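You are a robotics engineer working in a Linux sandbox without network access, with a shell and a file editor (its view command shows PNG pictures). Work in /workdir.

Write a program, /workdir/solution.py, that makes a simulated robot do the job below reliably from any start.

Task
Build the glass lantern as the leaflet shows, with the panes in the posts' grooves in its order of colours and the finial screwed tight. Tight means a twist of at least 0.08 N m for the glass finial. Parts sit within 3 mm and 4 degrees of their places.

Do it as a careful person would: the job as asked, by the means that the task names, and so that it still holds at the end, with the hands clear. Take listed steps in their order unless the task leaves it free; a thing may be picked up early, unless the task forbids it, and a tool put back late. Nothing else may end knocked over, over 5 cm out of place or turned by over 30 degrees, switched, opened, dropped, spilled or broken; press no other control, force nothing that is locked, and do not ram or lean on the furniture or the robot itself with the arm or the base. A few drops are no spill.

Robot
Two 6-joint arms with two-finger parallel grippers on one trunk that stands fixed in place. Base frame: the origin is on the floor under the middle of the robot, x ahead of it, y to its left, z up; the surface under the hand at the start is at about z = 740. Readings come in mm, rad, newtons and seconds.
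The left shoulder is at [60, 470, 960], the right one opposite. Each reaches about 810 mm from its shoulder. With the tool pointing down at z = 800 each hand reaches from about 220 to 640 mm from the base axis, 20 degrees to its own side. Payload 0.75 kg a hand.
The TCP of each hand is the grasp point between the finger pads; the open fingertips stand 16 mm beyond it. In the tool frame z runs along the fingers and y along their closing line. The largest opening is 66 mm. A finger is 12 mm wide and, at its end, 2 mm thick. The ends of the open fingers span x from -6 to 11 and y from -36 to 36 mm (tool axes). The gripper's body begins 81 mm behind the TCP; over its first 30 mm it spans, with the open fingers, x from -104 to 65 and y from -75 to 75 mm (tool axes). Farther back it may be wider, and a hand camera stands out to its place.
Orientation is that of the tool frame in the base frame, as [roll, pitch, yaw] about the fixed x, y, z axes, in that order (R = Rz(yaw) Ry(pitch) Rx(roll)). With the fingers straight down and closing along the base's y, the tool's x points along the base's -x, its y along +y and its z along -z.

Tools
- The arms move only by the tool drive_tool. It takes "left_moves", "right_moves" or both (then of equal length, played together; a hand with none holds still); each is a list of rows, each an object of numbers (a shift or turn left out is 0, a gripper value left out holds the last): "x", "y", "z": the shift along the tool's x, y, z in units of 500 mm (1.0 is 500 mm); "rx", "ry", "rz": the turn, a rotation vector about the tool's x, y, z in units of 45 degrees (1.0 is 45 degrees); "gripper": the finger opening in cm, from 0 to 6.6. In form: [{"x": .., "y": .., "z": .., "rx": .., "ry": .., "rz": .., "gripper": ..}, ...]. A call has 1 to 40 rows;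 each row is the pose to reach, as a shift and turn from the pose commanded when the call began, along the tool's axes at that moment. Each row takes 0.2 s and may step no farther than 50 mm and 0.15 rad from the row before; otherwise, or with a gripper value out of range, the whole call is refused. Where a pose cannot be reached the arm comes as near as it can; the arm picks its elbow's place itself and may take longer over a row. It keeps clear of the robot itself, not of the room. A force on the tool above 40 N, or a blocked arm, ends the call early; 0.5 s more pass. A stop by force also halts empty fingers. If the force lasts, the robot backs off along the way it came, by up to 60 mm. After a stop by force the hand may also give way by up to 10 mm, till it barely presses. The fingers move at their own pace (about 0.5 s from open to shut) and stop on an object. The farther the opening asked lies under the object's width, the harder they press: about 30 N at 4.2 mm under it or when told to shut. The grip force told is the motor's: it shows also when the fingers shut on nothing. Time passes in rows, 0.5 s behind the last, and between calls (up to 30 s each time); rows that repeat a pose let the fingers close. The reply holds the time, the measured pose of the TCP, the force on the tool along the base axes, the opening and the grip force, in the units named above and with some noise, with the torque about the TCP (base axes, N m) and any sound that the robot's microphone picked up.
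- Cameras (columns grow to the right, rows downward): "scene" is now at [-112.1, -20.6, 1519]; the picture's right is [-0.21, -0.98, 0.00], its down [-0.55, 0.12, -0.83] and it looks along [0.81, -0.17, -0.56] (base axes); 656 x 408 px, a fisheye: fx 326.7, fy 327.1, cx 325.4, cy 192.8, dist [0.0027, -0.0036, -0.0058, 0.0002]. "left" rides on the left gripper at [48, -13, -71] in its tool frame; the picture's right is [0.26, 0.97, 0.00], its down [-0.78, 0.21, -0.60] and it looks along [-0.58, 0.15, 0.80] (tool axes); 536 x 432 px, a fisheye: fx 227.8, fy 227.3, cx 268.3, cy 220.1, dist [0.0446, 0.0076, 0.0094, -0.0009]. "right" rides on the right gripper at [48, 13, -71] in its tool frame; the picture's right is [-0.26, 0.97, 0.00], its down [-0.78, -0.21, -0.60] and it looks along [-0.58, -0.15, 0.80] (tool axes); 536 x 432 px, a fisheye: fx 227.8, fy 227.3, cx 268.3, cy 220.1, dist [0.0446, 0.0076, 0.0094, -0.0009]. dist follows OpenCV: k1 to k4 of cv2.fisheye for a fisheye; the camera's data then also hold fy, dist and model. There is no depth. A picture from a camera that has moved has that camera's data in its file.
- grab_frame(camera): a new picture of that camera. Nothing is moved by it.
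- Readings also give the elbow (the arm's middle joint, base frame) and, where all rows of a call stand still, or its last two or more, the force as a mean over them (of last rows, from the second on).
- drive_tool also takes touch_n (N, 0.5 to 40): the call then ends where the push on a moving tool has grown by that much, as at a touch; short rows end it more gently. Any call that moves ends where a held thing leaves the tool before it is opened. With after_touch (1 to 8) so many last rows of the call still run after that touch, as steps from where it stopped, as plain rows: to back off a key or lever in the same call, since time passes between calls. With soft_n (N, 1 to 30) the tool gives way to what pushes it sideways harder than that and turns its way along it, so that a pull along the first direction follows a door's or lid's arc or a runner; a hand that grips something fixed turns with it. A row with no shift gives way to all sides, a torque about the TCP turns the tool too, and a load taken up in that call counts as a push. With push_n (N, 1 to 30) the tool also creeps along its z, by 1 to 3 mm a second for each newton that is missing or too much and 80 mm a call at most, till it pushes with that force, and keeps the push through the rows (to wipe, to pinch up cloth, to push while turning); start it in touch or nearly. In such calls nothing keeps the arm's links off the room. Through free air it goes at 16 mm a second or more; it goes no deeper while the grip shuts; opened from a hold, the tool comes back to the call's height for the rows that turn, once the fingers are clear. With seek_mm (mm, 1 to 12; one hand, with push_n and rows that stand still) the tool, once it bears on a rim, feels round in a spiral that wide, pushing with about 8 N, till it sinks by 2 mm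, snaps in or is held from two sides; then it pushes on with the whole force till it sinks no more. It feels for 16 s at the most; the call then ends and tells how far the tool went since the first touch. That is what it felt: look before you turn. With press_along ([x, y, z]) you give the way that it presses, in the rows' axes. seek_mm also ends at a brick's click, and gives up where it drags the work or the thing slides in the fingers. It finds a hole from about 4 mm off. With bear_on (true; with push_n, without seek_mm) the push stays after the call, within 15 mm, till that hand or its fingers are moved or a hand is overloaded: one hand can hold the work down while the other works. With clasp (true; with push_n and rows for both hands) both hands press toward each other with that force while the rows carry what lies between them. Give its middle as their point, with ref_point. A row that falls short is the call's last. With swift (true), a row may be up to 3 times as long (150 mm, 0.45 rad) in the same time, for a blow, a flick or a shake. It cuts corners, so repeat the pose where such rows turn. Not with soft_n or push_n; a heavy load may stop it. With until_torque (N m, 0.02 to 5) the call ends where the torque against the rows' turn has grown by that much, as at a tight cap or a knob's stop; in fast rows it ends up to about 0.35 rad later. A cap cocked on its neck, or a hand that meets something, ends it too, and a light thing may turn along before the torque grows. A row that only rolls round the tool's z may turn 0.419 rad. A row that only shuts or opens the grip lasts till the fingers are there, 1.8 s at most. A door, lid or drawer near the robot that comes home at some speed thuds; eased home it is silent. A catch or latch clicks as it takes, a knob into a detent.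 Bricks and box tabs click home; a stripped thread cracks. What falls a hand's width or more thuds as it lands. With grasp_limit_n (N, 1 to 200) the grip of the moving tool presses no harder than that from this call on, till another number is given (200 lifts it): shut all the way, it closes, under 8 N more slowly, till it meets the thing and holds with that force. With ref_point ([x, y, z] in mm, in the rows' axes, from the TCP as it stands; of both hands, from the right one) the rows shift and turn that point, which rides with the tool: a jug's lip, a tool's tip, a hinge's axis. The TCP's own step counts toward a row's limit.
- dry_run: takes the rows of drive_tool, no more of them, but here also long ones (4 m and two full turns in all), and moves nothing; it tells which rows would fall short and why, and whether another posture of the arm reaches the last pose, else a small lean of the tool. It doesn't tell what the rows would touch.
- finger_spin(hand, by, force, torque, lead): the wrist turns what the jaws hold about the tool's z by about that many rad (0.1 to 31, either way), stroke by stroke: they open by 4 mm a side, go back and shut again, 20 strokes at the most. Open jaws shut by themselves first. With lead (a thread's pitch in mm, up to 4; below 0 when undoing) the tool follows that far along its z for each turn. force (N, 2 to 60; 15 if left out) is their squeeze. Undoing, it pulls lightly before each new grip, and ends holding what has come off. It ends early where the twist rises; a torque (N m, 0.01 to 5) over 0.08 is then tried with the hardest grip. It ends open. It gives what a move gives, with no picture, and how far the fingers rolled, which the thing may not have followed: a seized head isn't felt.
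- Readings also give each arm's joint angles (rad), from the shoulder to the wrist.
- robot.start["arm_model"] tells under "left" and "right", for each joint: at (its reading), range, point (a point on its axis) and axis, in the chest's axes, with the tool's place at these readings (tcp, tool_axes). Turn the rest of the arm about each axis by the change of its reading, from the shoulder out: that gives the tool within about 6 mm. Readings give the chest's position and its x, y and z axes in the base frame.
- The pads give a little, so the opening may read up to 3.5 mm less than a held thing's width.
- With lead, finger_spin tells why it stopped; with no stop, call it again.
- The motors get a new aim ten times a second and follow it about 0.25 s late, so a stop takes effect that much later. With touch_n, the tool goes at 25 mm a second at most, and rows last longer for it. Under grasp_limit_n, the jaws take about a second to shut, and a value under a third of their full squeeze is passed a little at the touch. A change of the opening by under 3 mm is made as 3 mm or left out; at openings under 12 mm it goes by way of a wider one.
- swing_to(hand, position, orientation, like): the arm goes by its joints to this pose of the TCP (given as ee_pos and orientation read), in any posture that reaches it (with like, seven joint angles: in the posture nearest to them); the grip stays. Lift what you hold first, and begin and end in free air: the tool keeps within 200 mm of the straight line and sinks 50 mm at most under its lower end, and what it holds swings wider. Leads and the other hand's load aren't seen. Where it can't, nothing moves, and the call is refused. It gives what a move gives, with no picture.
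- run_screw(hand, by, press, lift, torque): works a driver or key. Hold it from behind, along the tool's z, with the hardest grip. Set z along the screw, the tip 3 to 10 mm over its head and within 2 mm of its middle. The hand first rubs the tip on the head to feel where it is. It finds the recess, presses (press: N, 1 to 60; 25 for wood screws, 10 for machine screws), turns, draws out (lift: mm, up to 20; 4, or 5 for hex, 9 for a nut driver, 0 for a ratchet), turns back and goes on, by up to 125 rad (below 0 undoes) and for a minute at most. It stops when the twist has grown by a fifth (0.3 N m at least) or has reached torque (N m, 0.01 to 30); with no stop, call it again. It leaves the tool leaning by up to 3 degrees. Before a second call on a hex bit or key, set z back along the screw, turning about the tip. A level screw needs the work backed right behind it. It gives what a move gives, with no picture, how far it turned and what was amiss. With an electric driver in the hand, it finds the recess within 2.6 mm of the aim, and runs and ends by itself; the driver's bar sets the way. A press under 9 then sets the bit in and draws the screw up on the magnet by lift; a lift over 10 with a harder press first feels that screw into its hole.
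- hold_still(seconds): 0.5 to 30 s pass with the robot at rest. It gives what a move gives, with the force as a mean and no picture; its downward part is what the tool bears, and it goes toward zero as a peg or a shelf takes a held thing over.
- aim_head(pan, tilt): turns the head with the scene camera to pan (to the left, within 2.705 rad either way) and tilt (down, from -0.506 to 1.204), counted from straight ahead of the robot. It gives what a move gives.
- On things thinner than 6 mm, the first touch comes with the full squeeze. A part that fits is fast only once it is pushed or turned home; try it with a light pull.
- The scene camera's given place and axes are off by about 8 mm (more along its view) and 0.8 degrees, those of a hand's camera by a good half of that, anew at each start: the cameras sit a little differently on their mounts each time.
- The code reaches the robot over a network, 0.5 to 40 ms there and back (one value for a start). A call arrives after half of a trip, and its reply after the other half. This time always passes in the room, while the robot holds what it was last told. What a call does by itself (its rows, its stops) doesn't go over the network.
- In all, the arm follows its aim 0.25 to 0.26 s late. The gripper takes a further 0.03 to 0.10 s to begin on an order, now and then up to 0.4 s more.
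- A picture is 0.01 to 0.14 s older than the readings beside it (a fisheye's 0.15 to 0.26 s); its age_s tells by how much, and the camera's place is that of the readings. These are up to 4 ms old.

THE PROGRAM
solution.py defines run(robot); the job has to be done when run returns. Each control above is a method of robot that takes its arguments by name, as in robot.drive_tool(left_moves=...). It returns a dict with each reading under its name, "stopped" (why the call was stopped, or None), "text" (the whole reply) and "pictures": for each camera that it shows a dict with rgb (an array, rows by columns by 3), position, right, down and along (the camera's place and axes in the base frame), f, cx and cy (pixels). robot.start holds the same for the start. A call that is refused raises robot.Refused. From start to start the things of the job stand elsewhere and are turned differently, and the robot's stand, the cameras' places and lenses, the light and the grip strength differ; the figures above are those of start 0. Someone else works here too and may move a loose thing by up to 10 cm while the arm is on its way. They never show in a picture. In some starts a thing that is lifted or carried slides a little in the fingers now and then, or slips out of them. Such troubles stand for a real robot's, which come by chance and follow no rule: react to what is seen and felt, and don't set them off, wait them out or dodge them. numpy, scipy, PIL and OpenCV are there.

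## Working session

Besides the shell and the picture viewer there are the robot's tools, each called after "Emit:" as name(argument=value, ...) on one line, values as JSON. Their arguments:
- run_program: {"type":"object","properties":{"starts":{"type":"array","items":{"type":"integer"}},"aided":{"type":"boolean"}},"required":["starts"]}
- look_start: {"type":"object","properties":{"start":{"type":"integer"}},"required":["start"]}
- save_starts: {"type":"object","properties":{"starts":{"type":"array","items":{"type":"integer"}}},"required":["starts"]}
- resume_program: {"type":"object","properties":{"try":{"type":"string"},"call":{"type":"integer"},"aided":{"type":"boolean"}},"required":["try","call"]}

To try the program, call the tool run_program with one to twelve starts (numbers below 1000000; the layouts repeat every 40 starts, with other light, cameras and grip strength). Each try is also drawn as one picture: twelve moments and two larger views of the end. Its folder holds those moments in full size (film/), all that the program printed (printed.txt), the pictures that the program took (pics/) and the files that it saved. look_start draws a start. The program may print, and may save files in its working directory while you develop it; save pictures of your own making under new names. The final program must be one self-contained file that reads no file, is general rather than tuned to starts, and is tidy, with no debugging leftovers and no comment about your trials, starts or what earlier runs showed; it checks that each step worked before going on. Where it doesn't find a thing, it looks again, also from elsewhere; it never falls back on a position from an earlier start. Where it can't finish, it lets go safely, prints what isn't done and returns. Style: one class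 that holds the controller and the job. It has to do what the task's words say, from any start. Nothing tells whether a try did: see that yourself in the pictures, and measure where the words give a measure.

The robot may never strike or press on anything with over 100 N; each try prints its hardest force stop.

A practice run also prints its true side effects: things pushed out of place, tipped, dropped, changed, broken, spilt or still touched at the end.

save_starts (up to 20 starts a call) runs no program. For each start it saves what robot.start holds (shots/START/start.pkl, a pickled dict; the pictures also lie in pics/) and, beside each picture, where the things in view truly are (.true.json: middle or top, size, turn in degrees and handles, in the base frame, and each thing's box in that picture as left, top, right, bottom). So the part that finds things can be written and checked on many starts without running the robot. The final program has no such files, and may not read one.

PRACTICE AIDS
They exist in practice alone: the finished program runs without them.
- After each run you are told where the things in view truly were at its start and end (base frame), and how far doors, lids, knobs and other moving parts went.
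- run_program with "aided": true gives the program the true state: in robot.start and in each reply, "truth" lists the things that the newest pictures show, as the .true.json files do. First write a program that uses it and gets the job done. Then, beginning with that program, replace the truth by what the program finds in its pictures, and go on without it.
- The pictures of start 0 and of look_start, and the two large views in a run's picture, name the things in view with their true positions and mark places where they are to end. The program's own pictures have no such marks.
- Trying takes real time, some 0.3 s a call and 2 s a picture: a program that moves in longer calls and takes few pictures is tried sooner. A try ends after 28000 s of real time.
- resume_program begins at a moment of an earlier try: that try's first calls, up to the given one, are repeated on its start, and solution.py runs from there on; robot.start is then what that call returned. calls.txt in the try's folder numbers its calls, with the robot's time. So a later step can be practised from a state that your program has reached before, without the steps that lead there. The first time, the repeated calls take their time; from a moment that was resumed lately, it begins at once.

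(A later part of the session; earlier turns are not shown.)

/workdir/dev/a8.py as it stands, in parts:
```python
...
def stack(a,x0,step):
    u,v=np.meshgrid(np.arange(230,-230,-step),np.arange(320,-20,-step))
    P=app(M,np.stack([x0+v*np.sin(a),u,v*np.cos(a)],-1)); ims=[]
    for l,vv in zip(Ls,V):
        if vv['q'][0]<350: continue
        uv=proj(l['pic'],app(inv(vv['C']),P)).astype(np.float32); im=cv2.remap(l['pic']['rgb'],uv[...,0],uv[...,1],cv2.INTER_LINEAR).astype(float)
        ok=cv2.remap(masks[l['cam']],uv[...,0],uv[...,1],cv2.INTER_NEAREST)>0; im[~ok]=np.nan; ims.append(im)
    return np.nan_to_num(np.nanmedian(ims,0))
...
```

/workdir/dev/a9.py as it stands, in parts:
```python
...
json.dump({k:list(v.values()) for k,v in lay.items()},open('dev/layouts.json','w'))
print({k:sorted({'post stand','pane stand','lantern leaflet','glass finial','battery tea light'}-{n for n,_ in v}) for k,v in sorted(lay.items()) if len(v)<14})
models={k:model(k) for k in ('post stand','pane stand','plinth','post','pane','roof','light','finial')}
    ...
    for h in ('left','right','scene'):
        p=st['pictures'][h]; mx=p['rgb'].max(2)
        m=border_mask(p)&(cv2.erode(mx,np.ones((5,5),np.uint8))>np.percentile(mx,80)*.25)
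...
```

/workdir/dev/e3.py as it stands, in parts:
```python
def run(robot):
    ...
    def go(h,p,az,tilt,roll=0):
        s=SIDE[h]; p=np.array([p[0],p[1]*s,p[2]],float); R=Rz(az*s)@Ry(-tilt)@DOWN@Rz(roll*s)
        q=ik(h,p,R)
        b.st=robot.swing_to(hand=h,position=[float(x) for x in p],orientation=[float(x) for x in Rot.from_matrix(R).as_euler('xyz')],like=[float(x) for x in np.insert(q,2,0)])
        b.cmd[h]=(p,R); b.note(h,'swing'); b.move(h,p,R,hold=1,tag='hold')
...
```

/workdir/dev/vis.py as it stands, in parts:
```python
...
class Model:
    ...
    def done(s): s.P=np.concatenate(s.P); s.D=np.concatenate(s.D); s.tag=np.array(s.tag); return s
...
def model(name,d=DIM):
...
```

View /workdir/tmp/m.png

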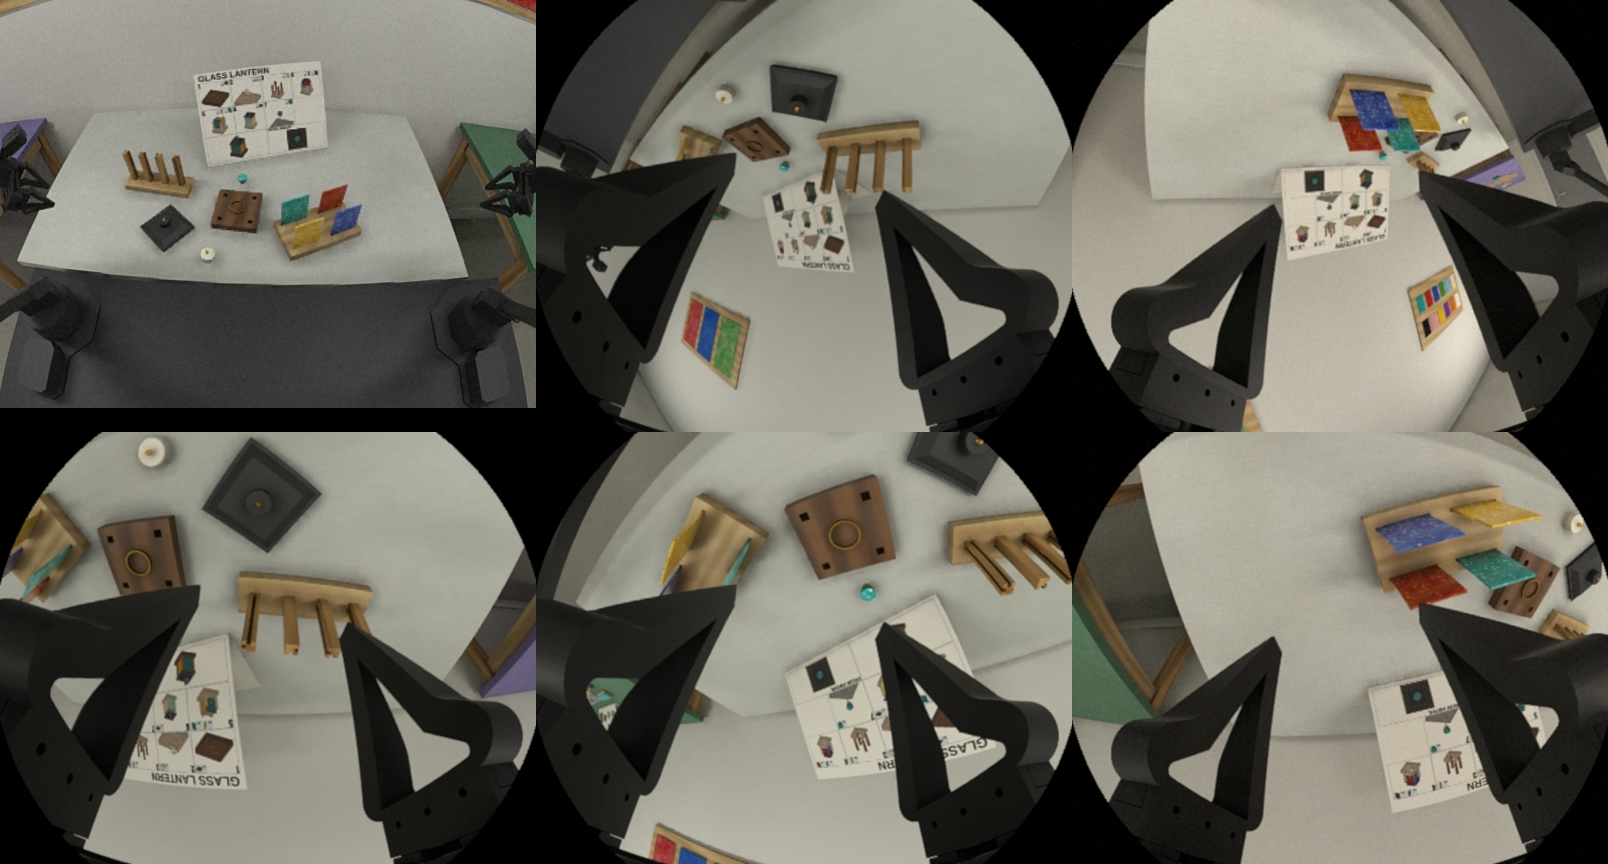

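```bash
mkdir -p /workdir/src; cd /workdir; cat > src/a_head.py <<'E'
"""Builds the glass lantern: tea light, four posts, four panes, roof and finial.

The arms are soft and read some degrees off, so one Kalman filter holds the pose of every
part together with the errors of joints and cameras.  It is fed by fitting edge models of
the parts to the pictures.  The last millimetre of each fit is found by touch.
Units: mm, rad, N.  Poses are 4x4 matrices; a part's origin is the middle of its foot.
"""
from itertools import permutations, product
from types import SimpleNamespace

import cv2
import numpy as np
from scipy.spatial import ConvexHull
from scipy.spatial.transform import Rotation

SIDE = {"left": 1, "right": -1}
TABLE = 740.0
QUARTER = np.pi / 2

# The arms: link lengths, joint limits with a reserve, and how far each joint sags and sticks.
SHOULDER, UPPER_ARM, FOREARM, HAND = (60.0, 470.0, 960.0), (59.5, 0.0, 300.0), 300.0, 199.8
JOINT_LOW = np.array([-2.0, -1.5, 0.5, -2.6, 0.25, -2.9])
JOINT_HIGH = np.array([2.4, 1.15, 2.9, 2.6, 2.1, 2.9])
SAG = np.array([0.0, 0.017, 0.010, 0.0, 0.0, 0.0])
STICK = np.array([0.005, 0.011, 0.011, 0.004, 0.004, 0.008])
OPEN = 66.0

# Edges of one finger that its own camera sees (tool axes, y from the pad).
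FINGER_EDGES = np.array([
    [[6.1, 0.17, 16.86], [-0.35, 0.04, 16.58]], [[-3.08, 0.41, 13.1], [-24.94, 6.37, -48.7]],
    [[8.22, 3.3, 14.78], [17.74, 22.78, -31.64]], [[9.08, 6.48, -40.32], [6.63, 4.29, -25.24]],
    [[11.2, 6.74, -44.32], [17.4, 7.38, -50.85]], [[14.31, 7.75, -55.22], [6.66, 7.72, -55.23]]])

# The parts.
PLINTH_HEIGHT, SOCKET, TENON, POST_LENGTH, PANE_HEIGHT = 24.0, 43.0, 14.0, 129.0, 113.0
POSTS = [f"post {i}" for i in range(4)]
PANES = [f"pane {i}" for i in range(4)]
# The leaflet: colours round the lantern, anticlockwise from above, and the order of fitting.
AROUND = ("teal", "yellow", "red", "blue")
FITTING = ("blue", "red", "yellow", "teal")

# Colours against the table's white, as logs: brightness, red / green, green / blue; mean and spread.
COLOURS = {
    "walnut": ((-0.85, 0.27, 0.24), (0.25, 0.08, 0.10)),
    "oak": ((-0.60, 0.23, 0.40), (0.35, 0.09, 0.14)),
    "pine": ((-0.35, 0.17, 0.30), (0.25, 0.07, 0.10)),
    "slate": ((-1.15, 0.00, -0.02), (0.30, 0.07, 0.08)),
    "ivory": ((0.08, 0.04, 0.08), (0.10, 0.04, 0.05)),
    "flame": ((-0.35, 0.22, 0.70), (0.35, 0.15, 0.40)),
    "yellow": ((-0.50, 0.21, 0.85), (0.35, 0.12, 0.25)),
    "red": ((-1.15, 0.90, 0.42), (0.40, 0.35, 0.25)),
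    "blue": ((-0.75, -0.22, -0.55), (0.40, 0.20, 0.30)),
    "teal": ((-0.55, -0.70, 0.03), (0.45, 0.35, 0.13)),
}


class Unfinished(Exception):
    """A step could not be done."""


def frame(p=(0, 0, 0), turn=(0, 0, 0)):
    """Pose from a position and a rotation vector; both may be stacked."""
    p, turn = np.broadcast_arrays(np.asarray(p, float), np.asarray(turn, float))
    m = np.zeros(p.shape[:-1] + (4, 4))
    m[..., :3, :3], m[..., :3, 3], m[..., 3, 3] = Rotation.from_rotvec(turn.copy()).as_matrix(), p, 1
    return m


def upright(x=0.0, y=0.0, z=0.0, yaw=0.0):
    return frame((x, y, z), (0, 0, yaw))


def twist(v):
    return frame(v[..., :3], v[..., 3:])


def untwist(m):
    return np.r_[m[:3, 3], Rotation.from_matrix(m[:3, :3]).as_rotvec()]


def inv(m):
    return np.linalg.inv(m)


def carry(m, points):
    return points @ np.swapaxes(m[..., :3, :3], -1, -2) + m[..., None, :3, 3]


def adjoint(m):
    out = np.zeros((6, 6))
    out[:3, :3] = out[3:, 3:] = m[:3, :3]
    out[:3, 3:] = np.cross(m[:3, 3], m[:3, :3].T).T
    return out


def spin(axis, angle):
    """Rotation matrix about x, y or z (0, 1, 2)."""
    i, j, m = (axis + 1) % 3, (axis + 2) % 3, np.eye(3)
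    m[i, i] = m[j, j] = np.cos(angle)
    m[j, i], m[i, j] = np.sin(angle), -np.sin(angle)
    return m


def heading(m):
    return np.arctan2(m[1, 0], m[0, 0])


def wrap(angle, period=2 * np.pi):
    return (angle + period / 2) % period - period / 2


def forward(hand, q):
    """Tool pose, and a point on and the direction of each joint's axis."""
    s, r, p = -SIDE[hand], np.eye(3), np.multiply(SHOULDER, (1, SIDE[hand], 1))
    links = ((2, s, (0, 0, 0)), (1, 1, UPPER_ARM), (1, 1, (0, 0, FOREARM)),
             (2, s, (0, 0, 0)), (1, 1, (0, 0, 0)), (2, s, (0, 0, HAND)))
    points, axes, tool = [], [], np.eye(4)
    for angle, (axis, sign, link) in zip(q, links):
        points.append(p)
        axes.append(sign * r[:, axis])
        r = r @ spin(axis, sign * angle)
        p = p + r @ link
    tool[:3, :3], tool[:3, 3] = r, p
    return tool, np.array(points), np.array(axes)


def inverse(hand, tool):
    """Joint angles (elbow up) for a tool pose; out of reach the arm is stretched."""
    s, upper, bend = -SIDE[hand], np.hypot(UPPER_ARM[0], UPPER_ARM[2]), np.arctan2(UPPER_ARM[0], UPPER_ARM[2])
    w = tool[:3, 3] - HAND * tool[:3, 2] - np.multiply(SHOULDER, (1, SIDE[hand], 1))
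    elbow = np.arccos(np.clip((w @ w - upper ** 2 - FOREARM ** 2) / (2 * upper * FOREARM), -1, 1))
    waist = np.arctan2(w[1], w[0])
    lift = np.arctan2(np.hypot(w[0], w[1]), w[2]) - np.arctan2(FOREARM * np.sin(elbow), upper + FOREARM * np.cos(elbow))
    m = (spin(2, waist) @ spin(1, lift + elbow)).T @ tool[:3, :3]
    return np.array([s * waist, lift - bend, elbow + bend, s * np.arctan2(m[1, 2], m[0, 2]),
                     np.arccos(np.clip(m[2, 2], -1, 1)), s * np.arctan2(m[2, 1], -m[2, 0])])


def mount(hand):
    """Where a hand's camera is meant to sit on the tool."""
    s, m = SIDE[hand], frame((48, -13 * SIDE[hand], -70.5))
    axes = [[0.2555 * s, -0.7755, -0.578], [0.967, 0.2055 * s, 0.153 * s], [0.0, -0.5975, 0.802]]
    m[:3, :3] = Rotation.from_matrix(axes).as_matrix()
    return m


def square(hx, hy, z, x=0.0, y=0.0):
    return np.array([(x + hx, y + hy, z), (x - hx, y + hy, z), (x - hx, y - hy, z), (x + hx, y - hy, z)], float)


def circle(r, z):
    a = np.arange(32) * np.pi / 16
    return np.c_[r * np.cos(a), r * np.sin(a), np.full(32, z)]


def grid(xs, ys, zs):
    return np.array(list(product(xs, ys, zs)), float)


def rim(corners):
    """The edges round a polygon."""
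    return np.stack([corners, np.roll(corners, 1, 0)], 1)


def walls(low, high):
    """The edges of a block between two polygons."""
    return np.r_[rim(low), rim(high), np.stack([low, high], 1)]


def solid(*corners):
    """Convex body: its corners, and its faces as rows (normal, offset)."""
    corners = np.concatenate(corners)
    hull = ConvexHull(corners)
    return SimpleNamespace(corners=corners[hull.vertices], faces=np.unique(hull.equations.round(4), axis=0))


def placed(body, m):
    normals = body.faces[:, :3] @ m[:3, :3].T
    return SimpleNamespace(corners=carry(m, body.corners), faces=np.c_[normals, body.faces[:, 3] - normals @ m[:3, 3]])


def along(edges, weights, count):
    """Points spread over edges in proportion to their weights, and the edges' directions there."""
    ends = np.cumsum(weights)
    at = (np.arange(count) + 0.5) * ends[-1] / count
    i = np.searchsorted(ends, at)
    run = edges[i, 1] - edges[i, 0]
    return edges[i, 1] - run * ((ends[i] - at) / weights[i])[:, None], run / np.linalg.norm(run, axis=1)[:, None]


def shape(edges, solids, paint, outlines=(), period=2 * np.pi):
    """A part's model.  Paint maps colours to points in the part; outlines are its round bodies."""
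    edges = np.concatenate(edges)
    lengths = np.linalg.norm(edges[:, 1] - edges[:, 0], axis=1)
    cloud = np.concatenate([along(edges, lengths, int(lengths.sum() / 6))[0]] + [s.corners for s in solids])
    return SimpleNamespace(edges=edges, solids=solids, paint=paint, outlines=outlines, period=period, cloud=cloud)


def block(hx, hy, height, paint):
    low, high = square(hx, hy, 0), square(hx, hy, height)
    return shape([walls(low, high)], [solid(low, high)], paint, period=np.pi)


def make_shapes():
    h = PLINTH_HEIGHT
    low, high = square(64, 64, 0), square(64, 64, h)
    sockets = [rim(square(5.7, 5.7, h, x, y)) for x, y, _ in square(SOCKET, SOCKET, 0)]
    spots = grid((-54, -27, 0, 27, 54), (-54, -27, 0, 27, 54), (h,))
    plinth = shape([walls(low, high), rim(circle(22.8, 30)), rim(circle(19.2, 30))] + sockets,
                   [solid(low, high)], {"walnut": spots}, period=QUARTER)

    w, g, e = 9.0, 2.6, 4.1
    section = np.array([(w, w), (g, w), (g, e), (-g, e), (-g, w), (-w, w), (-w, -w), (w, -w), (w, -g), (e, -g), (e, g), (w, g)])
    foot, top = (np.c_[section, np.full(12, z)] for z in (TENON, POST_LENGTH))
    post = shape([rim(top), rim(square(w, w, TENON)), np.stack([foot, top], 1)[[0, 1, 4, 5, 6, 7, 8, 11]]],
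                 [solid(square(w, w, TENON), square(w, w, POST_LENGTH)), solid(square(5, 5, 0), square(5, 5, TENON))],
                 {"oak": grid((-3,), (-3,), (35, 65, 95, 123))})

    low, high, flat = square(58.3, 58.3, 0), square(58.3, 58.3, 10), square(39.8, 39.8, 23.6)
    boss = solid(circle(15, 23.6), circle(15, 42.7))
    roof = shape([walls(low, high), rim(flat), rim(circle(15, 42.7))],
                 [solid(low, high), solid(square(52, 52, 10), flat), boss, solid(square(2, 2, 42), square(2, 2, 51))],
                 {"slate": grid((-51, -25, 25, 51), (-51, -25, 25, 51), (9,))}, [boss], QUARTER)

    body = solid(circle(19, 0), circle(19, 19))
    light = shape([rim(circle(19, 19))], [body, solid(square(3, 3, 19), square(2, 2, 38))],
                  {"ivory": circle(14, 19)[::4], "flame": grid((0,), (0,), (24, 27, 30, 33))}, [body], 0)

    knob = solid(circle(11, 9), circle(14, 13), circle(14, 21), circle(10, 26), circle(4, 28))
    finial = shape([rim(circle(8, 0))], [knob, solid(circle(8, 0), circle(8, 9))],
                   {"teal": np.r_[circle(9, 20)[::4], [(0, 0, 23)]]}, [knob], 0)

    return {"plinth": plinth, "post": post, "roof": roof, "tea light": light, "finial": finial,
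            "pane": block(38.5, 2, PANE_HEIGHT, {"glass": grid((-28, 0, 28), (0,), (60, 100))}),
            "post stand": block(110, 35, 22, {"pine": grid((-100, -55, 0, 55, 100), (-26, 26), (22,))}),
            "pane stand": block(108, 60, 26, {"pine": grid((-100, 0, 100), (-53, 0, 53), (26,))})}


def finger_solids(opening):
    out = []
    for s in (1, -1):
        blade = np.array([(-2, 0, 17), (7.6, 0, 17), (-2, 2.4, 17), (7.6, 2.4, 17), (-26, 6.5, -53), (11, 6.5, -44),
                          (-26, 26, -40), (19, 25, -36), (19, 7, -53)])
        for corners in (blade, grid((-27, 21), (7, 42), (-38, -81))):
            out.append(solid((corners + (0, opening / 2, 0)) * (1, s, 1)))
    return out


def project(view, points):
    """Fisheye picture coordinates of points in the camera's axes."""
    r = np.hypot(points[..., 0], points[..., 1]) + 1e-9
    t = np.arctan2(r, points[..., 2])
    k, t2 = view.dist, t * t
    d = t * (1 + t2 * (k[0] + t2 * (k[1] + t2 * (k[2] + t2 * k[3])))) / r
    return points[..., :2] * d[..., None] * view.focal + view.centre


def pixels(view, uv):
    """Row and column of each picture point, held within the picture."""
    uv = np.clip(uv + 0.5, 0, np.array(view.open.shape[::-1]) - 1).astype(int)
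    return uv[..., 1], uv[..., 0]


def hidden(eye, points, solids, grown):
    """Which points lie behind or in one of the solids, each grown by that much."""
    out, rays = np.zeros(len(points), bool), points - eye
    for body in solids:
        slope = rays @ body.faces[:, :3].T + 1e-12
        t = (grown - body.faces[:, 3] - body.faces[:, :3] @ eye) / slope
        out |= np.where(slope < 0, t, 0).max(1).clip(0) < np.where(slope > 0, t, 1).min(1).clip(None, 1)
    return out


E
cat > src/b_state.py <<'E'
class LanternBuilder:
    """The controller and the job."""

    def __init__(self, robot):
        self.robot, self.reading = robot, robot.start
        self.random = np.random.default_rng(0)
        self.shapes = make_shapes()
        self.nodes, self.cov = {}, np.zeros((0, 0))
        self.joints, self.aim, self.opening = {}, {}, {}
        self.add("head", None, np.eye(4), (0, 0, 0, 0, 0, 0))
        self.add("scene", "head", np.eye(4), (6, 6, 10, 0.012, 0.012, 0.012))
        for hand in SIDE:
            self.add(f"{hand} shoulder", None, np.eye(4), (4, 4, 3, 0.001, 0.001, 0))
            self.add(f"{hand} arm", f"{hand} shoulder", np.eye(4), (0.02, 0.015, 0.015, 0.05, 0.03, 0.03))
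            self.nodes[f"{hand} arm"].offset = np.zeros(6)
            self.add(f"{hand} tool", f"{hand} arm", np.eye(4), (0, 0, 0, 0, 0, 0))
            self.add(hand, f"{hand} tool", mount(hand), (3, 3, 5, 0.006, 0.006, 0.006))
        self.take(robot.start)

    # ------------------------------------------------------------------ what is known

    def add(self, name, parent, pose, sigma, kind=None):
        """Enters a frame, whose pose is relative to its parent, with six uncertainties."""
        slot = slice(len(self.cov), len(self.cov) + 6)
        self.cov = np.pad(self.cov, (0, 6))
        self.nodes[name] = SimpleNamespace(parent=parent, pose=pose, slot=slot, offset=None, colour=None,
                                           shape=self.shapes.get(kind), found=False)
        self.loosen(name, sigma)

    def loosen(self, name, sigma):
        slot = self.nodes[name].slot
        self.cov[slot, slot] += np.diag(np.square(sigma) + 1e-12)

    def reset(self, name, parent, pose, sigma):
        """Forgets what was known about a frame."""
        node = self.nodes[name]
        node.parent, node.pose = parent, pose
        self.cov[node.slot], self.cov[:, node.slot] = 0, 0
        self.loosen(name, sigma)

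    def pose(self, name):
        if name is None:
            return np.eye(4)
        return self.pose(self.nodes[name].parent) @ self.nodes[name].pose

    def between(self, base, name):
        return inv(self.pose(base)) @ self.pose(name)

    def sensitivity(self, base, name):
        """How the errors in the filter move a frame, in its own axes, against another."""
        out = np.zeros((6, len(self.cov)))
        for link, sign in ((name, 1), (base, -1)):
            while link is not None:
                node = self.nodes[link]
                if node.offset is None:
                    out[:, node.slot] += sign * adjoint(self.pose(link))
                else:
                    hand = link.split()[0]
                    _, points, axes = forward(hand, self.joints[hand] + node.offset)
                    out[:, node.slot] += sign * adjoint(self.pose(node.parent)) @ np.c_[np.cross(points, axes), axes].T
                link = node.parent
        return adjoint(inv(self.pose(name))) @ out

    def doubt(self, base, name):
        g = self.sensitivity(base, name)
        return g @ self.cov @ g.T

    def observe(self, base, name, pose, noise):
        """Takes in that one frame has this pose in another; noise is a covariance or six sigmas."""
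        noise = np.diag(np.square(noise)) if np.ndim(noise) == 1 else noise
        g = self.sensitivity(base, name)
        gain = self.cov @ g.T @ np.linalg.inv(g @ self.cov @ g.T + noise)
        change = gain @ untwist(inv(self.between(base, name)) @ pose)
        keep = np.eye(len(self.cov)) - gain @ g
        self.cov = keep @ self.cov @ keep.T + gain @ noise @ gain.T
        for node in self.nodes.values():
            if node.offset is None:
                node.pose = node.pose @ twist(change[node.slot])
            else:
                node.offset += change[node.slot]
        self.place_arms()

    def attach(self, name, parent):
        """Lets a part ride with another frame from now on."""
        node, step = self.nodes[name], np.eye(len(self.cov))
        step[node.slot] = self.sensitivity(parent, name)
        node.pose, node.parent = self.between(parent, name), parent
        self.cov = step @ self.cov @ step.T

    def family(self, name):
        """A part and all that stand in it."""
        return [name] + [m for n, node in self.nodes.items() if node.parent == name for m in self.family(n)]

    def parts(self, without=()):
        return [n for n, node in self.nodes.items() if node.found and n not in without]

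    def place_arms(self):
        for hand in SIDE:
            node = self.nodes[f"{hand} arm"]
            node.pose = forward(hand, self.joints[hand] + node.offset)[0]

    def take(self, reply):
        """Takes in the robot's readings.  An arm that has moved has new play in its joints."""
        self.reading = reply
        for hand in SIDE:
            tool = frame(reply[f"{hand}_ee_pos"], Rotation.from_euler("xyz", reply[f"{hand}_orientation"]).as_rotvec())
            q = inverse(hand, tool)
            travel = np.abs(q - self.joints.get(hand, q + 1)).max()
            self.joints[hand], self.opening[hand] = q, reply[f"{hand}_grip_width"]
            if travel > 0.003:
                self.reset(f"{hand} tool", f"{hand} arm", np.eye(4), (0.5, 0.5, 0.5, 0.002, 0.002, 0.002))
                self.loosen(f"{hand} arm", np.full(6, 0.0007 * min(1.0, travel) ** 0.5))
        self.place_arms()
        return reply

    def solids(self, names):
        return [placed(body, self.pose(n)) for n in names for body in self.nodes[n].shape.solids]

    def robot_solids(self, camera):
        """What of the robot can block a camera's sight."""
        out = []
        for hand in SIDE:
            tool = self.pose(f"{hand} tool")
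            out += [placed(body, tool) for body in finger_solids(self.opening[hand])]
            if hand != camera:
                out.append(solid(carry(tool, grid((-104, 75), (-75, 75), (-55, -120)))))
                _, points, _ = forward(hand, self.joints[hand])
                cube, spine = grid((-45, 45), (-45, 45), (-45, 45)), [*points[1:4], tool[:3, 3] - 130 * tool[:3, 2]]
                out += [solid(a + cube, b + cube) for a, b in zip(spine, spine[1:])]
        return out

E
cat > src/c_vision.py <<'E'
    # ------------------------------------------------------------------ seeing

    def picture(self, camera):
        """A new picture, with maps of its colours and of the distance to edges of eight directions."""
        data = self.robot.grab_frame(camera=camera)["pictures"][camera]
        if camera == "scene":
            axes = Rotation.from_matrix(np.c_[data["right"], data["down"], data["along"]])
            self.nodes["head"].pose = frame(data["position"], axes.as_rotvec())
        rgb = cv2.GaussianBlur(np.asarray(data["rgb"], np.float32), (0, 0), 0.6)
        view = SimpleNamespace(camera=camera, dist=data["dist"], focal=np.array([data["f"], data["fy"]]),
                               centre=np.array([data["cx"], data["cy"]]), pose=self.pose(camera),
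                               tone=100 * np.log(rgb + 30), robot=self.robot_solids(camera))
        rows, columns = np.mgrid[:rgb.shape[0], :rgb.shape[1]]
        view.open = np.hypot(columns - data["cx"], rows - data["cy"]) < 1.13 * data["f"]
        view.open[:4], view.open[-4:], view.open[:, :4], view.open[:, -4:] = False, False, False, False

        dx, dy = (cv2.Sobel(view.tone, cv2.CV_32F, *d) for d in ((1, 0), (0, 1)))
        edge = cv2.Canny(dx.astype(np.int16), dy.astype(np.int16), 20, 36, L2gradient=True) > 0
        normal = 0.5 * np.arctan2(2 * (dx * dy).sum(2), (dx * dx - dy * dy).sum(2))
        view.gaps = np.stack([cv2.distanceTransform(
            np.uint8(~(edge & (np.abs(wrap(normal - i * np.pi / 8, np.pi)) < 0.4))), cv2.DIST_L2, 3) for i in range(8)])

        plain = rgb[view.open & (rgb.max(2) < 1.25 * rgb.min(2))]
        white = np.median(plain[plain[:, 1] > 0.6 * np.percentile(plain[:, 1], 95)], axis=0)
        logs = np.log((rgb + 4) / white)
        tint = np.dstack([logs.mean(2), logs[..., 0] - logs[..., 1], logs[..., 1] - logs[..., 2]])
        view.colours = {name: 1 / (1 + (np.square((tint - mean) / spread).sum(2) / 4) ** 2)
                        for name, (mean, spread) in COLOURS.items()}
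        view.colours["glass"] = np.max([view.colours[c] for c in AROUND], axis=0)
        return view

    def marks(self, view, names, pose, spacing=3.0):
        """Edge points and coloured points of the parts that show if the first has this pose in the camera."""
        eye, back = inv(pose)[:3, 3], inv(self.pose(names[0]))
        edges, paint = [], {}
        for name in names:
            node, m = self.nodes[name], back @ self.pose(name)
            edges.append(carry(m, node.shape.edges))
            for body in node.shape.outlines:
                corners = carry(m, body.corners)
                order = cv2.convexHull(np.float32(project(view, carry(pose, corners))), returnPoints=False)[:, 0]
                edges.append(rim(corners[order]))
            for colour, points in node.shape.paint.items():
                paint.setdefault(node.colour or colour, []).append(carry(m, points))
        edges = np.concatenate(edges)
        ends = project(view, carry(pose, edges))
        lengths = np.linalg.norm(ends[:, 1] - ends[:, 0], axis=1) + 1e-6
        points, runs = along(edges, lengths, int(np.clip(lengths.sum() / spacing, 30, 600)))

        own = [placed(body, back) for body in self.solids(names)]
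        to_part = inv(view.pose @ pose)
        others = [placed(body, to_part) for body in self.solids(self.parts(names))]
        robot = [placed(body, to_part) for body in view.robot]

        def shows(p):
            inside = view.open[pixels(view, project(view, carry(pose, p)))]
            return inside & ~hidden(eye, p, others, -0.3) & ~hidden(eye, p, robot, 1.5)

        facing = ~hidden(eye, points, own, -0.3)
        keep = facing & shows(points)
        paint = {colour: np.concatenate(p) for colour, p in paint.items()}
        return SimpleNamespace(points=points[keep], runs=runs[keep], share=keep.sum() / max(facing.sum(), 1),
                               paint={colour: p[shows(p)] for colour, p in paint.items()})

    def rate(self, view, marks, poses, slack, usable=None):
        """How well each of many poses fits, from 0 to 1, by edges within some pixels and by colour."""
        usable = view.open if usable is None else usable
        hits = count = 0
        for colour, points in marks.paint.items():
            at = pixels(view, project(view, carry(poses, points)))
            hits, count = hits + (view.colours[colour][at] * usable[at]).sum(1), count + usable[at].sum(1)
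        by_colour = (hits + 0.15) / (count + 0.5)
        if slack is None:
            return by_colour, count
        step = slice(None, None, 1 + len(marks.points) // 160)
        uv = project(view, carry(poses, marks.points[step]))
        run = project(view, carry(poses, (marks.points + marks.runs)[step])) - uv
        way = np.rint(np.arctan2(run[..., 1], run[..., 0]) * 8 / np.pi + 4).astype(int) % 8
        at = pixels(view, uv)
        by_edges = (usable[at] / (1 + np.square(view.gaps[(way,) + at] / slack))).sum(1) / (usable[at].sum(1) + 2)
        return 0.65 * by_edges + 0.35 * by_colour, count

    def anneal(self, rate, guesses, spread, slack):
        """Improves a crowd of guesses with ever finer steps; gives them back, the best first."""
        while True:
            scores = rate(guesses, max(slack, 1.2))
            order = np.argsort(-scores)
            if slack < 1.2:
                return guesses[order], scores[order]
            slack, spread, best = slack * 0.55, spread * 0.55, guesses[order[:50]]
            steps = self.random.normal(size=(500, guesses.shape[1])) @ spread.T
            guesses = np.r_[best, np.tile(best, (10, 1)) + steps]

    def edge_offsets(self, view, uv, normals, reach):
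        """Pixels along each normal to the nearest clear edge, and that edge's strength."""
        steps = np.arange(-reach - 1.5, reach + 1.51, 0.5)
        profile = 0
        for aside in (-1, 0, 1):
            at = np.float32((uv + aside * normals[:, ::-1] * (-1, 1))[:, None] + steps[:, None] * normals[:, None])
            profile = profile + cv2.remap(view.tone, at[..., 0], at[..., 1], cv2.INTER_CUBIC) / 3
        slope, steps = np.linalg.norm(profile[:, 3:] - profile[:, :-3], axis=2) / 1.5, steps[1:-2] + 0.25
        peaks = np.where((slope[:, 1:-1] >= slope[:, :-2]) & (slope[:, 1:-1] > slope[:, 2:]), slope[:, 1:-1], 0)
        i, k = (np.sqrt(peaks) * np.exp(-np.square(steps[1:-1] / reach))).argmax(1), np.arange(len(uv))
        a, b, c = slope[k, i], slope[k, i + 1], slope[k, i + 2]
        return steps[i + 1] + np.clip(0.25 * (a - c) / np.minimum(a - 2 * b + c, -1e-6), -0.5, 0.5), peaks[k, i]

    def refine(self, view, marks, prior, doubt, shift):
        """Draws a pose (as a shift from the prior) onto the edges; also gives what the edges tell about it."""
        stiffness = np.linalg.inv(doubt)
        for reach in (3.0, 2.0, 1.5, 1.5):
            pose = prior @ twist(shift)
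            uv = project(view, carry(pose, marks.points))
            run = project(view, carry(pose, marks.points + 0.1 * marks.runs)) - uv
            normals = run[:, ::-1] * (-1, 1) / (np.linalg.norm(run, axis=1)[:, None] + 1e-9)
            nudges = np.array([0.01, 0.01, 0.01, 1e-4, 1e-4, 1e-4])
            moved = project(view, carry(pose @ twist(np.diag(nudges)), marks.points)) - uv
            slopes = ((moved * normals).sum(2) / nudges[:, None]).T
            offsets, strength = self.edge_offsets(view, uv, normals, reach)
            trust, step = np.clip((strength - 2.5) / 5, 0, 1), np.zeros(6)
            for _ in range(3):
                weights = trust / (1 + np.square((offsets - slopes @ step) / (0.45 * reach))) ** 2 / 0.8
                told = slopes.T @ (slopes * weights[:, None])
                step = np.linalg.solve(told + stiffness, slopes.T @ (weights * offsets) - stiffness @ shift)
            shift = shift + step
        return shift, told, np.mean((strength > 3) * np.exp(-np.square(offsets - slopes @ step)))

    def fit(self, view, marks, prior, doubt):
        """The best pose near the prior, or None if too little of the part is in sight."""
        if len(marks.points) < 12:
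            return None
        spread = np.linalg.cholesky(doubt)
        stiffness = np.linalg.inv(doubt)
        uv = project(view, carry(np.r_[prior @ twist(spread.T), [prior]], marks.points))
        blur = np.sqrt(np.square(uv[:6] - uv[6]).sum((0, 2)).mean())

        def rate(shifts, slack):
            return self.rate(view, marks, prior @ twist(shifts), slack)[0] - 0.004 * (shifts @ stiffness * shifts).sum(1)

        starts = [np.zeros(6)]
        if blur > 1.0:
            guesses = 1.3 * self.random.normal(size=(int(min(150 * blur, 2000)), 6)) @ spread.T
            starts += list(self.anneal(rate, guesses, 0.8 * spread, 0.5 * blur)[0][[0, 5, 20]])
        fits = []
        for start in starts:
            shift, told, quality = self.refine(view, marks, prior, doubt, start)
            colour, count = self.rate(view, marks, (prior @ twist(shift))[None], None)
            surprise = shift @ stiffness @ shift
            fits.append(SimpleNamespace(shift=shift, told=told, quality=quality, colour=colour[0] if np.any(count) else 0.5,
                                        surprise=surprise, score=quality + 0.3 * np.ravel(colour)[0] - 0.004 * surprise))
        return max(fits, key=lambda f: f.score)

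    def believe(self, view, name, prior, doubt, fit, floor):
        """Puts a fit into the filter, which trusts it no better than the floor (mm)."""
        told = fit.told + 1e-3 * np.linalg.inv(doubt)
        noise = np.linalg.inv(told)
        measured = fit.shift + noise @ np.linalg.solve(doubt, fit.shift)
        g = self.sensitivity(view.camera, name)
        self.correct(g, measured, noise + np.diag(np.square([floor] * 3 + [floor / 100] * 3)))
        view.pose = self.pose(view.camera)

    def match(self, view, name, whole=False):
        """Measures a part (whole: with what stands in it).  True if seen, False if missing, None if out of sight."""
        names = self.family(name) if whole else [name]
        prior, doubt = self.between(view.camera, name), self.doubt(view.camera, name)
        marks = self.marks(view, names, prior)
        fit = self.fit(view, marks, prior, doubt) if marks.share > 0.25 else None
        if fit is None:
            return None
        seen = fit.quality > 0.4 and fit.colour > 0.2 and fit.surprise < 60
        self.report(view, name, marks, fit, seen)
        if seen:
            self.believe(view, name, prior, doubt, fit, 1.0 if len(names) > 1 else 0.1)
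        return seen

    def report(self, *a):
        pass

    def match_fingers(self, view):
        """Measures how the camera sits on its hand, by the fingers in its picture."""
        tool, edges = f"{view.camera} tool", FINGER_EDGES + (0, self.opening[view.camera] / 2, 0)
        edges = np.r_[edges, edges * (1, -1, 1)]
        points, runs = along(edges, np.linalg.norm(edges[:, 1] - edges[:, 0], axis=1), 200)
        marks = SimpleNamespace(points=points, runs=runs, paint={}, share=1)
        prior, doubt = self.between(view.camera, tool), self.doubt(view.camera, tool)
        fit = self.fit(view, marks, prior, doubt)
        self.report(view, tool, marks, fit, fit.quality > 0.4)
        if fit.quality > 0.4:
            self.believe(view, tool, prior, doubt, fit, 0.4)

    def search(self, name, views, near=None):
        """Looks for a part on the table, anywhere or about a place, in several pictures at once."""
        node, names = self.nodes[name], self.family(name)
        back, paint, edges = inv(self.pose(name)), {}, []
        for n in names:
            edges.append(carry(back @ self.pose(n), self.nodes[n].shape.edges))
            for colour, points in self.nodes[n].shape.paint.items():
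                paint.setdefault(self.nodes[n].colour or colour, []).append(carry(back @ self.pose(n), points))
        edges = np.concatenate(edges)
        points, runs = along(edges, np.linalg.norm(edges[:, 1] - edges[:, 0], axis=1), 150 if node.shape.period else 24)
        marks = SimpleNamespace(points=points, runs=runs, paint={c: np.concatenate(p) for c, p in paint.items()})
        total = sum(len(p) for p in marks.paint.values())

        masks = []
        for view in views:
            covered = np.uint8(~view.open)
            for body in self.solids(self.parts(names)) + view.robot:
                corners = carry(inv(view.pose), body.corners)
                pairs = corners[:, None] + np.linspace(0, 1, 4)[:, None, None, None] * (corners - corners[:, None])
                ahead = pairs[pairs[..., 2] > 5]
                if len(ahead):
                    cv2.fillConvexPoly(covered, cv2.convexHull(np.int32(project(view, ahead))), 1)
            masks.append(cv2.dilate(covered, np.ones((3, 3), np.uint8)) == 0)

        def rate(guesses, slack):
            poses = frame(guesses * (1, 1, 0) + (0, 0, TABLE), guesses * (0, 0, 1))
            rated = [self.rate(v, marks, inv(v.pose) @ poses, slack, m) for v, m in zip(views, masks)]
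            return sum(s * n for s, n in rated) / (sum(n for _, n in rated) + 0.3 * total)

        step, period = (10, node.shape.period) if node.shape.period else (4, 0.1)
        xs, ys = np.arange(180, 790, step), np.arange(-520, 580, step)
        if near is not None:
            xs, ys = xs[np.abs(xs - near[0]) < 150], ys[np.abs(ys - near[1]) < 150]
        guesses = grid(xs, ys, np.arange(0, period, 0.2))
        scores = np.concatenate([rate(part, None) for part in np.array_split(guesses, 1 + len(guesses) // 4000)])
        guesses, scores = self.anneal(rate, guesses[np.argsort(-scores)[:800]], np.diag([step, step, 0.15]), 4.0)
        self.report_search(name, guesses, scores)
        if scores[0] < 0.3:
            return False
        x, y, yaw = guesses[0]
        if node.found and node.shape.period:
            yaw = heading(self.pose(name)) + wrap(yaw - heading(self.pose(name)), period)
        self.reset(name, None, upright(x, y, TABLE, yaw), (12, 12, 0.2, 0.001, 0.001, 0.06 * bool(node.shape.period)))
        for n in names:
            self.nodes[n].found = True
        return True

    def report_search(self, *a):
        pass

    def enter_parts(self):
        """The parts of the kit, and how posts and panes stand in their stands."""
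        for name in ("plinth", "roof", "post stand", "pane stand", "tea light", "finial"):
            self.add(name, None, np.eye(4), np.zeros(6), name)
        for name, x in zip(POSTS, (-82.5, -27.5, 27.5, 82.5)):
            self.add(name, "post stand", upright(x, 0, 8), (0.7, 0.7, 0.2, 0.012, 0.012, 0.03), "post")
        for name, (x, y, _) in zip(PANES, square(55.5, 39, 0)):
            self.add(name, "pane stand", upright(x, y, 6), (1.5, 1.0, 0.2, 0.03, 0.003, 0.015), "pane")

E
python - <<'E'
import re
s=open('/workdir/src/b_state.py').read()
old=s[s.index("    def observe("):s.index("    def attach(")]
new='''    def observe(self, base, name, pose, sigma):
        """Takes in that one frame has this pose in another."""
        shift = untwist(inv(self.between(base, name)) @ pose)
        self.correct(self.sensitivity(base, name), shift, np.diag(np.square(sigma)))

    def correct(self, g, shift, noise):
        """The filter's update for a measured shift, to which the errors contribute by g."""
        gain = self.cov @ g.T @ np.linalg.inv(g @ self.cov @ g.T + noise)
        change, keep = gain @ shift, np.eye(len(self.cov)) - gain @ g
        self.cov = keep @ self.cov @ keep.T + gain @ noise @ gain.T
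        for node in self.nodes.values():
            if node.offset is None:
                node.pose = node.pose @ twist(change[node.slot])
            else:
                node.offset += change[node.slot]
        self.place_arms()

'''
open('/workdir/src/b_state.py','w').write(s.replace(old,new))
E
cat > dev/off.py <<'E'
# offline replay of the survey recordings
import sys,glob,pickle,time,json
src=''.join(open(f).read() for f in sorted(glob.glob('/workdir/src/[a-c]_*.py'))); exec(compile(src,'src','exec'))
np.set_printoptions(precision=2,suppress=True,linewidth=200)
class Fake:
    def __init__(s,L): s.L=L; s.i=0; s.start=L[0]['last']
    def grab_frame(s,camera): return {'pictures':{camera:s.L[s.i]['pic']}}
def draw(b,view,rgb,sc=2):
    im=cv2.resize((255*(rgb[:,:,::-1]/255.)**.75).astype(np.uint8),None,fx=sc,fy=sc,interpolation=cv2.INTER_CUBIC)
    for n in b.parts():
        P=b.between(view.camera,n); m=b.marks(view,[n],P)
        for u in (project(view,carry(P,m.points))+.5)*sc-.5: cv2.circle(im,(int(u[0]*16),int(u[1]*16)),12,(255,0,255),-1,cv2.LINE_AA,4)
    return im
NM={'lantern plinth':'plinth','lantern roof':'roof','battery tea light':'tea light','glass finial':'finial','post stand':'post stand','pane stand':'pane stand'}
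def truth(L):
    T={}
    for l in L:
        for t in l['truth']:
            if t['name'] in NM: T[NM[t['name']]]=t
    return T
E
cat > dev/o1.py <<'E'
from off import *
V=int(sys.argv[1])
for s in sys.argv[2:]:
    L=pickle.load(open(f'runs/007_start{s}/log.pkl','rb')); f=Fake(L); b=LanternBuilder(f); b.enter_parts(); T=truth(L); t0=time.time(); log=[]
    b.report=lambda v,n,m,ft,seen: log.append(f"{n[:6]}{n[-1] if n[-1].isdigit() else ''} {len(m.points)} q{ft.quality:.2f} c{ft.colour:.2f} s{ft.surprise:.0f}{'' if seen else ' NO'}")
    b.report_search=lambda n,g,sc: log.append(f"S:{n} {sc[0]:.2f}")
    def err(): return ' '.join(f"{n[:6]} {np.linalg.norm(b.pose(n)[:2,3]-T[n]['centre'][:2]):.1f}" for n in T if b.nodes[n].found)
    v=b.picture('scene'); views=[v]; ims=[]
    for n in ('plinth','roof','pane stand','post stand'):
        if b.search(n,[v]): b.match(v,n,True)
    print(s,'scene',err(),'|',', '.join(log),round(time.time()-t0,1)); ims.append(draw(b,v,L[0]['pic']['rgb']))
    for f.i in range(1,len(L)):
        l=L[f.i]; b.take(l['last']); log.clear(); v=b.picture(l['cam']); views.append(v)
        if f.i<3: b.match_fingers(v)
        for n in ('plinth','roof','pane stand','post stand'):
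            if b.nodes[n].found: b.match(v,n,True)
        if f.i==2:
            for n in ('tea light','finial'): b.search(n,views)
        for n in ('tea light','finial'):
            if b.nodes[n].found: b.match(v,n)
        if V or f.i==2 or any('NO' in x for x in log): print('  ',f.i,l['cam'],', '.join(x for x in log if V or 'NO' in x or 'S:' in x))
        ims.append(draw(b,v,l['pic']['rgb']))
    print('  end',err(),round(time.time()-t0,1),*[np.degrees(b.nodes[h+' arm'].offset).round(1) for h in SIDE])
    pickle.dump(ims,open(f'tmp/ims{s}.pkl','wb'))
E
python dev/o1.py 1 81
```

```text
81 scene plinth 5.2 roof 5.4 post s 4.2 pane s 12.7 | S:plinth 0.59, plinth 133 q0.83 c0.94 s1, S:roof 0.61, roof 130 q0.72 c0.97 s1, S:pane stand 0.53, pane s 256 q0.72 c0.89 s1, S:post stand 0.52, post s 306 q0.63 c0.76 s1 1.1
   1 left left t 200 q0.87 c0.50 s1, plinth 137 q0.83 c0.93 s3, roof 180 q0.73 c0.97 s7, pane s 69 q0.74 c0.75 s1, post s 493 q0.65 c0.94 s4
   2 right right  200 q0.87 c0.50 s4, plinth 35 q0.69 c0.56 s5, roof 65 q0.56 c0.75 s1, pane s 309 q0.72 c0.75 s12, S:tea light 0.61, S:finial 0.58, tea li 30 q0.77 c0.71 s0, finial 22 q0.83 c0.92 s1
   3 left plinth 185 q0.89 c0.89 s8, roof 275 q0.94 c0.97 s7, pane s 116 q0.62 c0.85 s1, post s 368 q0.67 c0.81 s8, tea li 61 q0.84 c0.76 s1
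   4 left plinth 249 q0.91 c0.95 s5, roof 111 q0.81 c0.94 s3, pane s 189 q0.71 c0.78 s2, post s 225 q0.69 c0.76 s1, finial 25 q0.84 c0.89 s1
   5 left plinth 245 q0.85 c0.91 s1, roof 191 q0.76 c0.96 s2, pane s 260 q0.65 c0.63 s7, tea li 60 q0.93 c0.59 s0, finial 25 q0.83 c0.87 s1
   6 left roof 211 q0.87 c0.91 s1, post s 325 q0.67 c0.61 s2, finial 27 q0.70 c0.91 s1
   7 right plinth 155 q0.84 c0.81 s2, roof 55 q0.77 c0.95 s0, pane s 347 q0.69 c0.84 s10
   8 right plinth 205 q0.84 c0.91 s4, roof 53 q0.63 c0.91 s1, pane s 328 q0.71 c0.77 s11, post s 193 q0.44 c0.47 s1, tea li 40 q0.84 c0.71 s1, finial 25 q0.81 c0.93 s0
   9 right roof 102 q0.67 c0.91 s0, pane s 301 q0.72 c0.87 s12, tea li 34 q0.87 c0.80 s0
   10 right pane s 81 q0.73 c0.52 s2
  end plinth 1.6 tea li 1.7 roof 3.5 finial 3.9 post s 5.3 pane s 4.5 3.9 [ 1.   0.3 -1.1 -1.8  0.6  2.1] [-1.6  0.2 -0.8  3.2  3.8  0.8]
```

```bash
cd /workdir; python dev/o1.py 0 82 45 49 56 58 59 60 67 71 77 79 2>&1 | cut -c1-260; python - <<'E'
import pickle,cv2,numpy as np
ims=pickle.load(open('tmp/ims81.pkl','rb'))
cv2.imwrite('tmp/m.png',np.vstack([np.hstack([ims[3][:500,100:900],ims[4][:500,250:1050]]),np.hstack([ims[8][:500,100:900],ims[0][150:650,250:1050]])]))
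E
```

```text
82 scene plinth 2.8 roof 7.6 post s 6.4 pane s 1.8 | S:plinth 0.61, plinth 140 q0.86 c0.94 s0, S:roof 0.54, roof 125 q0.61 c0.92 s0, S:pane stand 0.55, pane s 238 q0.76 c0.86 s0, S:post stand 0.54, post s 317 q0.63 c0.93 s0 1.1
   2 right S:tea light 0.61, S:finial 0.62
  end plinth 1.0 tea li 1.4 roof 1.1 finial 5.5 post s 0.7 pane s 2.7 4.0 [-0.9  0.6 -0.   4.  -2.   3.3] [-0.2  0.4 -0.3 -0.1  1.4 -1.1]
45 scene plinth 16.9 roof 13.1 post s 17.8 pane s 17.4 | S:plinth 0.59, plinth 115 q0.85 c0.93 s0, S:roof 0.60, roof 143 q0.69 c0.97 s0, S:pane stand 0.56, pane s 243 q0.74 c0.90 s2, S:post stand 0.51, post s 312 q0.66 c0.75 s1 1.2
   2 right S:tea light 0.55, S:finial 0.56
   4 left tea li 35 q0.36 c0.43 s1 NO
   5 left tea li 29 q0.26 c0.42 s0 NO
   7 right tea li 46 q0.28 c0.30 s0 NO
   9 right tea li 37 q0.34 c0.14 s1 NO
  end plinth 9.4 tea li 18.2 roof 7.0 finial 12.0 post s 8.8 pane s 11.6 3.8 [-1.6  0.4 -0.3  2.9  0.2  1. ] [ 1.6 -0.5 -1.6 -3.5 -1.9 -1.1]
49 scene plinth 11.5 roof 10.8 post s 12.0 pane s 14.0 | S:plinth 0.62, plinth 124 q0.85 c0.97 s2, S:roof 0.58, roof 136 q0.68 c0.97 s1, S:pane stand 0.53, pane s 237 q0.73 c0.90 s1, S:post stand 0.56, post s 339 q0.72 c0.93 s1 1.0
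   2 right S:tea light 0.42, S:finial 0.55
  end plinth 6.2 tea li 10.2 roof 6.4 finial 7.1 post s 7.4 pane s 8.3 3.6 [ 0.2  0.4 -0.8 -1.1  0.2  1.6] [-0.6  0.  -0.7  1.1 -0.7  0.3]
56 scene plinth 6.5 roof 7.7 post s 10.5 pane s 7.4 | S:plinth 0.62, plinth 129 q0.87 c0.96 s4, S:roof 0.54, roof 130 q0.64 c0.92 s0, S:pane stand 0.54, pane s 238 q0.73 c0.90 s0, S:post stand 0.49, post s 301 q0.63 c0.71 s1 1.1
   2 right S:tea light 0.59, S:finial 0.57
  end plinth 3.3 tea li 4.9 roof 5.4 finial 5.7 post s 6.2 pane s 3.8 3.7 [ 0.7  0.6 -0.4 -3.8  0.5 -0.9] [ 0.1  0.1 -0.6  0.1  1.5 -3. ]
58 scene plinth 13.0 roof 15.9 post s 18.1 pane s 11.4 | S:plinth 0.62, plinth 130 q0.88 c0.94 s2, S:roof 0.58, roof 110 q0.68 c0.96 s1, S:pane stand 0.54, pane s 226 q0.74 c0.89 s0, S:post stand 0.49, post s 309 q0.61 c0.75 s1 1.1
   2 right S:tea light 0.54, S:finial 0.60
  end plinth 4.1 tea li 1.2 roof 6.0 finial 3.2 post s 5.0 pane s 3.7 3.7 [-0.7  0.2 -0.8  1.7 -0.2  3.7] [ 0.1  0.2 -0.3 -0.4  1.   2.1]
59 scene plinth 12.1 roof 14.5 pane s 11.6 post s 13.4 | S:plinth 0.60, plinth 127 q0.84 c0.94 s1, S:roof 0.59, roof 137 q0.71 c0.96 s1, S:pane stand 0.54, pane s 243 q0.74 c0.89 s0, S:post stand 0.54, post s 310 q0.64 c0.90 s0 1.1
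   2 right roof 76 q0.19 c0.70 s0 NO, S:tea light 0.49, S:finial 0.55
  end plinth 1.0 tea li 3.0 roof 2.5 finial 0.4 pane s 0.7 post s 3.3 3.8 [-0.5  0.6 -1.3  1.7  0.4  1.7] [ 1.2  0.6 -0.5 -3.7 -0.2 -2.3]
60 scene plinth 15.2 roof 19.1 post s 21.1 pane s 16.9 | S:plinth 0.58, plinth 142 q0.82 c0.95 s1, S:roof 0.57, roof 140 q0.70 c0.98 s0, S:pane stand 0.56, pane s 256 q0.76 c0.90 s1, S:post stand 0.48, post s 313 q0.63 c0.71 s0 1.1
   1 left roof 173 q0.39 c0.73 s4 NO, pane s 114 q0.33 c0.39 s3 NO
   2 right S:tea light 0.44, S:finial 0.54
   3 left pane s 128 q0.33 c0.57 s0 NO
   4 left pane s 217 q0.35 c0.71 s3 NO, tea li 58 q0.23 c0.43 s0 NO
   5 left post s 263 q0.36 c0.88 s2 NO, tea li 45 q0.17 c0.43 s0 NO
   6 left post s 346 q0.39 c0.86 s8 NO
   7 right finial 12 q0.11 c0.64 s0 NO
   9 right finial 16 q0.35 c0.69 s0 NO
   10 right finial 24 q0.37 c0.88 s1 NO
  end plinth 11.1 tea li 12.0 roof 15.5 finial 22.6 post s 21.9 pane s 12.4 3.7 [-2.5 -1.2  2.1 -2.1  0.8 -0. ] [-0.3 -0.3 -0.5  1.2 -1.2 -1.8]
67 scene plinth 17.7 roof 18.8 post s 21.8 pane s 17.6 | S:plinth 0.58, plinth 138 q0.84 c0.95 s2, S:roof 0.55, roof 129 q0.60 c0.97 s0, S:pane stand 0.55, pane s 245 q0.73 c0.89 s0, S:post stand 0.48, post s 298 q0.66 c0.70 s1 1.0
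   2 right S:tea light 0.61, S:finial 0.63
  end plinth 9.4 tea li 9.5 roof 10.5 finial 7.8 post s 11.2 pane s 8.3 3.5 [ 0.1  0.4 -0.7 -0.8 -0.9 -1.3] [-0.7  0.4 -0.2  1.1 -0.2  0.7]
71 scene plinth 0.9 roof 3.2 post s 4.7 pane s 3.6 | S:plinth 0.60, plinth 141 q0.85 c0.94 s0, S:roof 0.53, roof 129 q0.60 c0.90 s0, S:pane stand 0.54, pane s 256 q0.70 c0.92 s2, S:post stand 0.50, post s 317 q0.61 c0.70 s1 1.0
   2 right S:tea light 0.55, S:finial 0.53, tea li 19 q0.51 c0.02 s8 NO
  end plinth 4.9 tea li 6.5 roof 3.6 finial 9.0 post s 5.2 pane s 6.5 3.5 [ 0.1  0.3 -0.2 -1.5 -1.1  1.4] [ 0.4 -0.1 -0.2 -0.2 -2.   3.7]
77 scene plinth 10.8 roof 11.0 pane s 12.7 post s 10.9 | S:plinth 0.61, plinth 110 q0.83 c0.95 s1, S:roof 0.61, roof 131 q0.70 c0.96 s1, S:pane stand 0.53, pane s 251 q0.73 c0.87 s1, S:post stand 0.53, post s 319 q0.62 c0.92 s1 1.0
   2 right S:tea light 0.60, S:finial 0.56
  end plinth 5.0 tea li 5.0 roof 3.7 finial 5.9 pane s 6.4 post s 3.4 3.4 [ 0.2  0.3 -0.7 -0.1  1.3 -1.4] [ 0.1  0.4 -0.7 -1.   1.  -0.1]
79 scene plinth 5.5 roof 6.2 post s 4.2 pane s 3.5 | S:plinth 0.63, plinth 127 q0.87 c0.97 s0, S:roof 0.59, roof 129 q0.69 c0.95 s1, S:pane stand 0.53, pane s 240 q0.71 c0.90 s1, S:post stand 0.57, post s 391 q0.74 c0.94 s1 1.0
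   2 right S:tea light 0.60, S:finial 0.66
  end plinth 2.4 tea li 3.7 roof 3.0 finial 5.6 post s 3.6 pane s 4.8 3.5 [-0.4  1.1 -0.9 -0.4  1.5 -5.4] [-0.   0.4 -0.3  0.7 -2.1  0.9]
```

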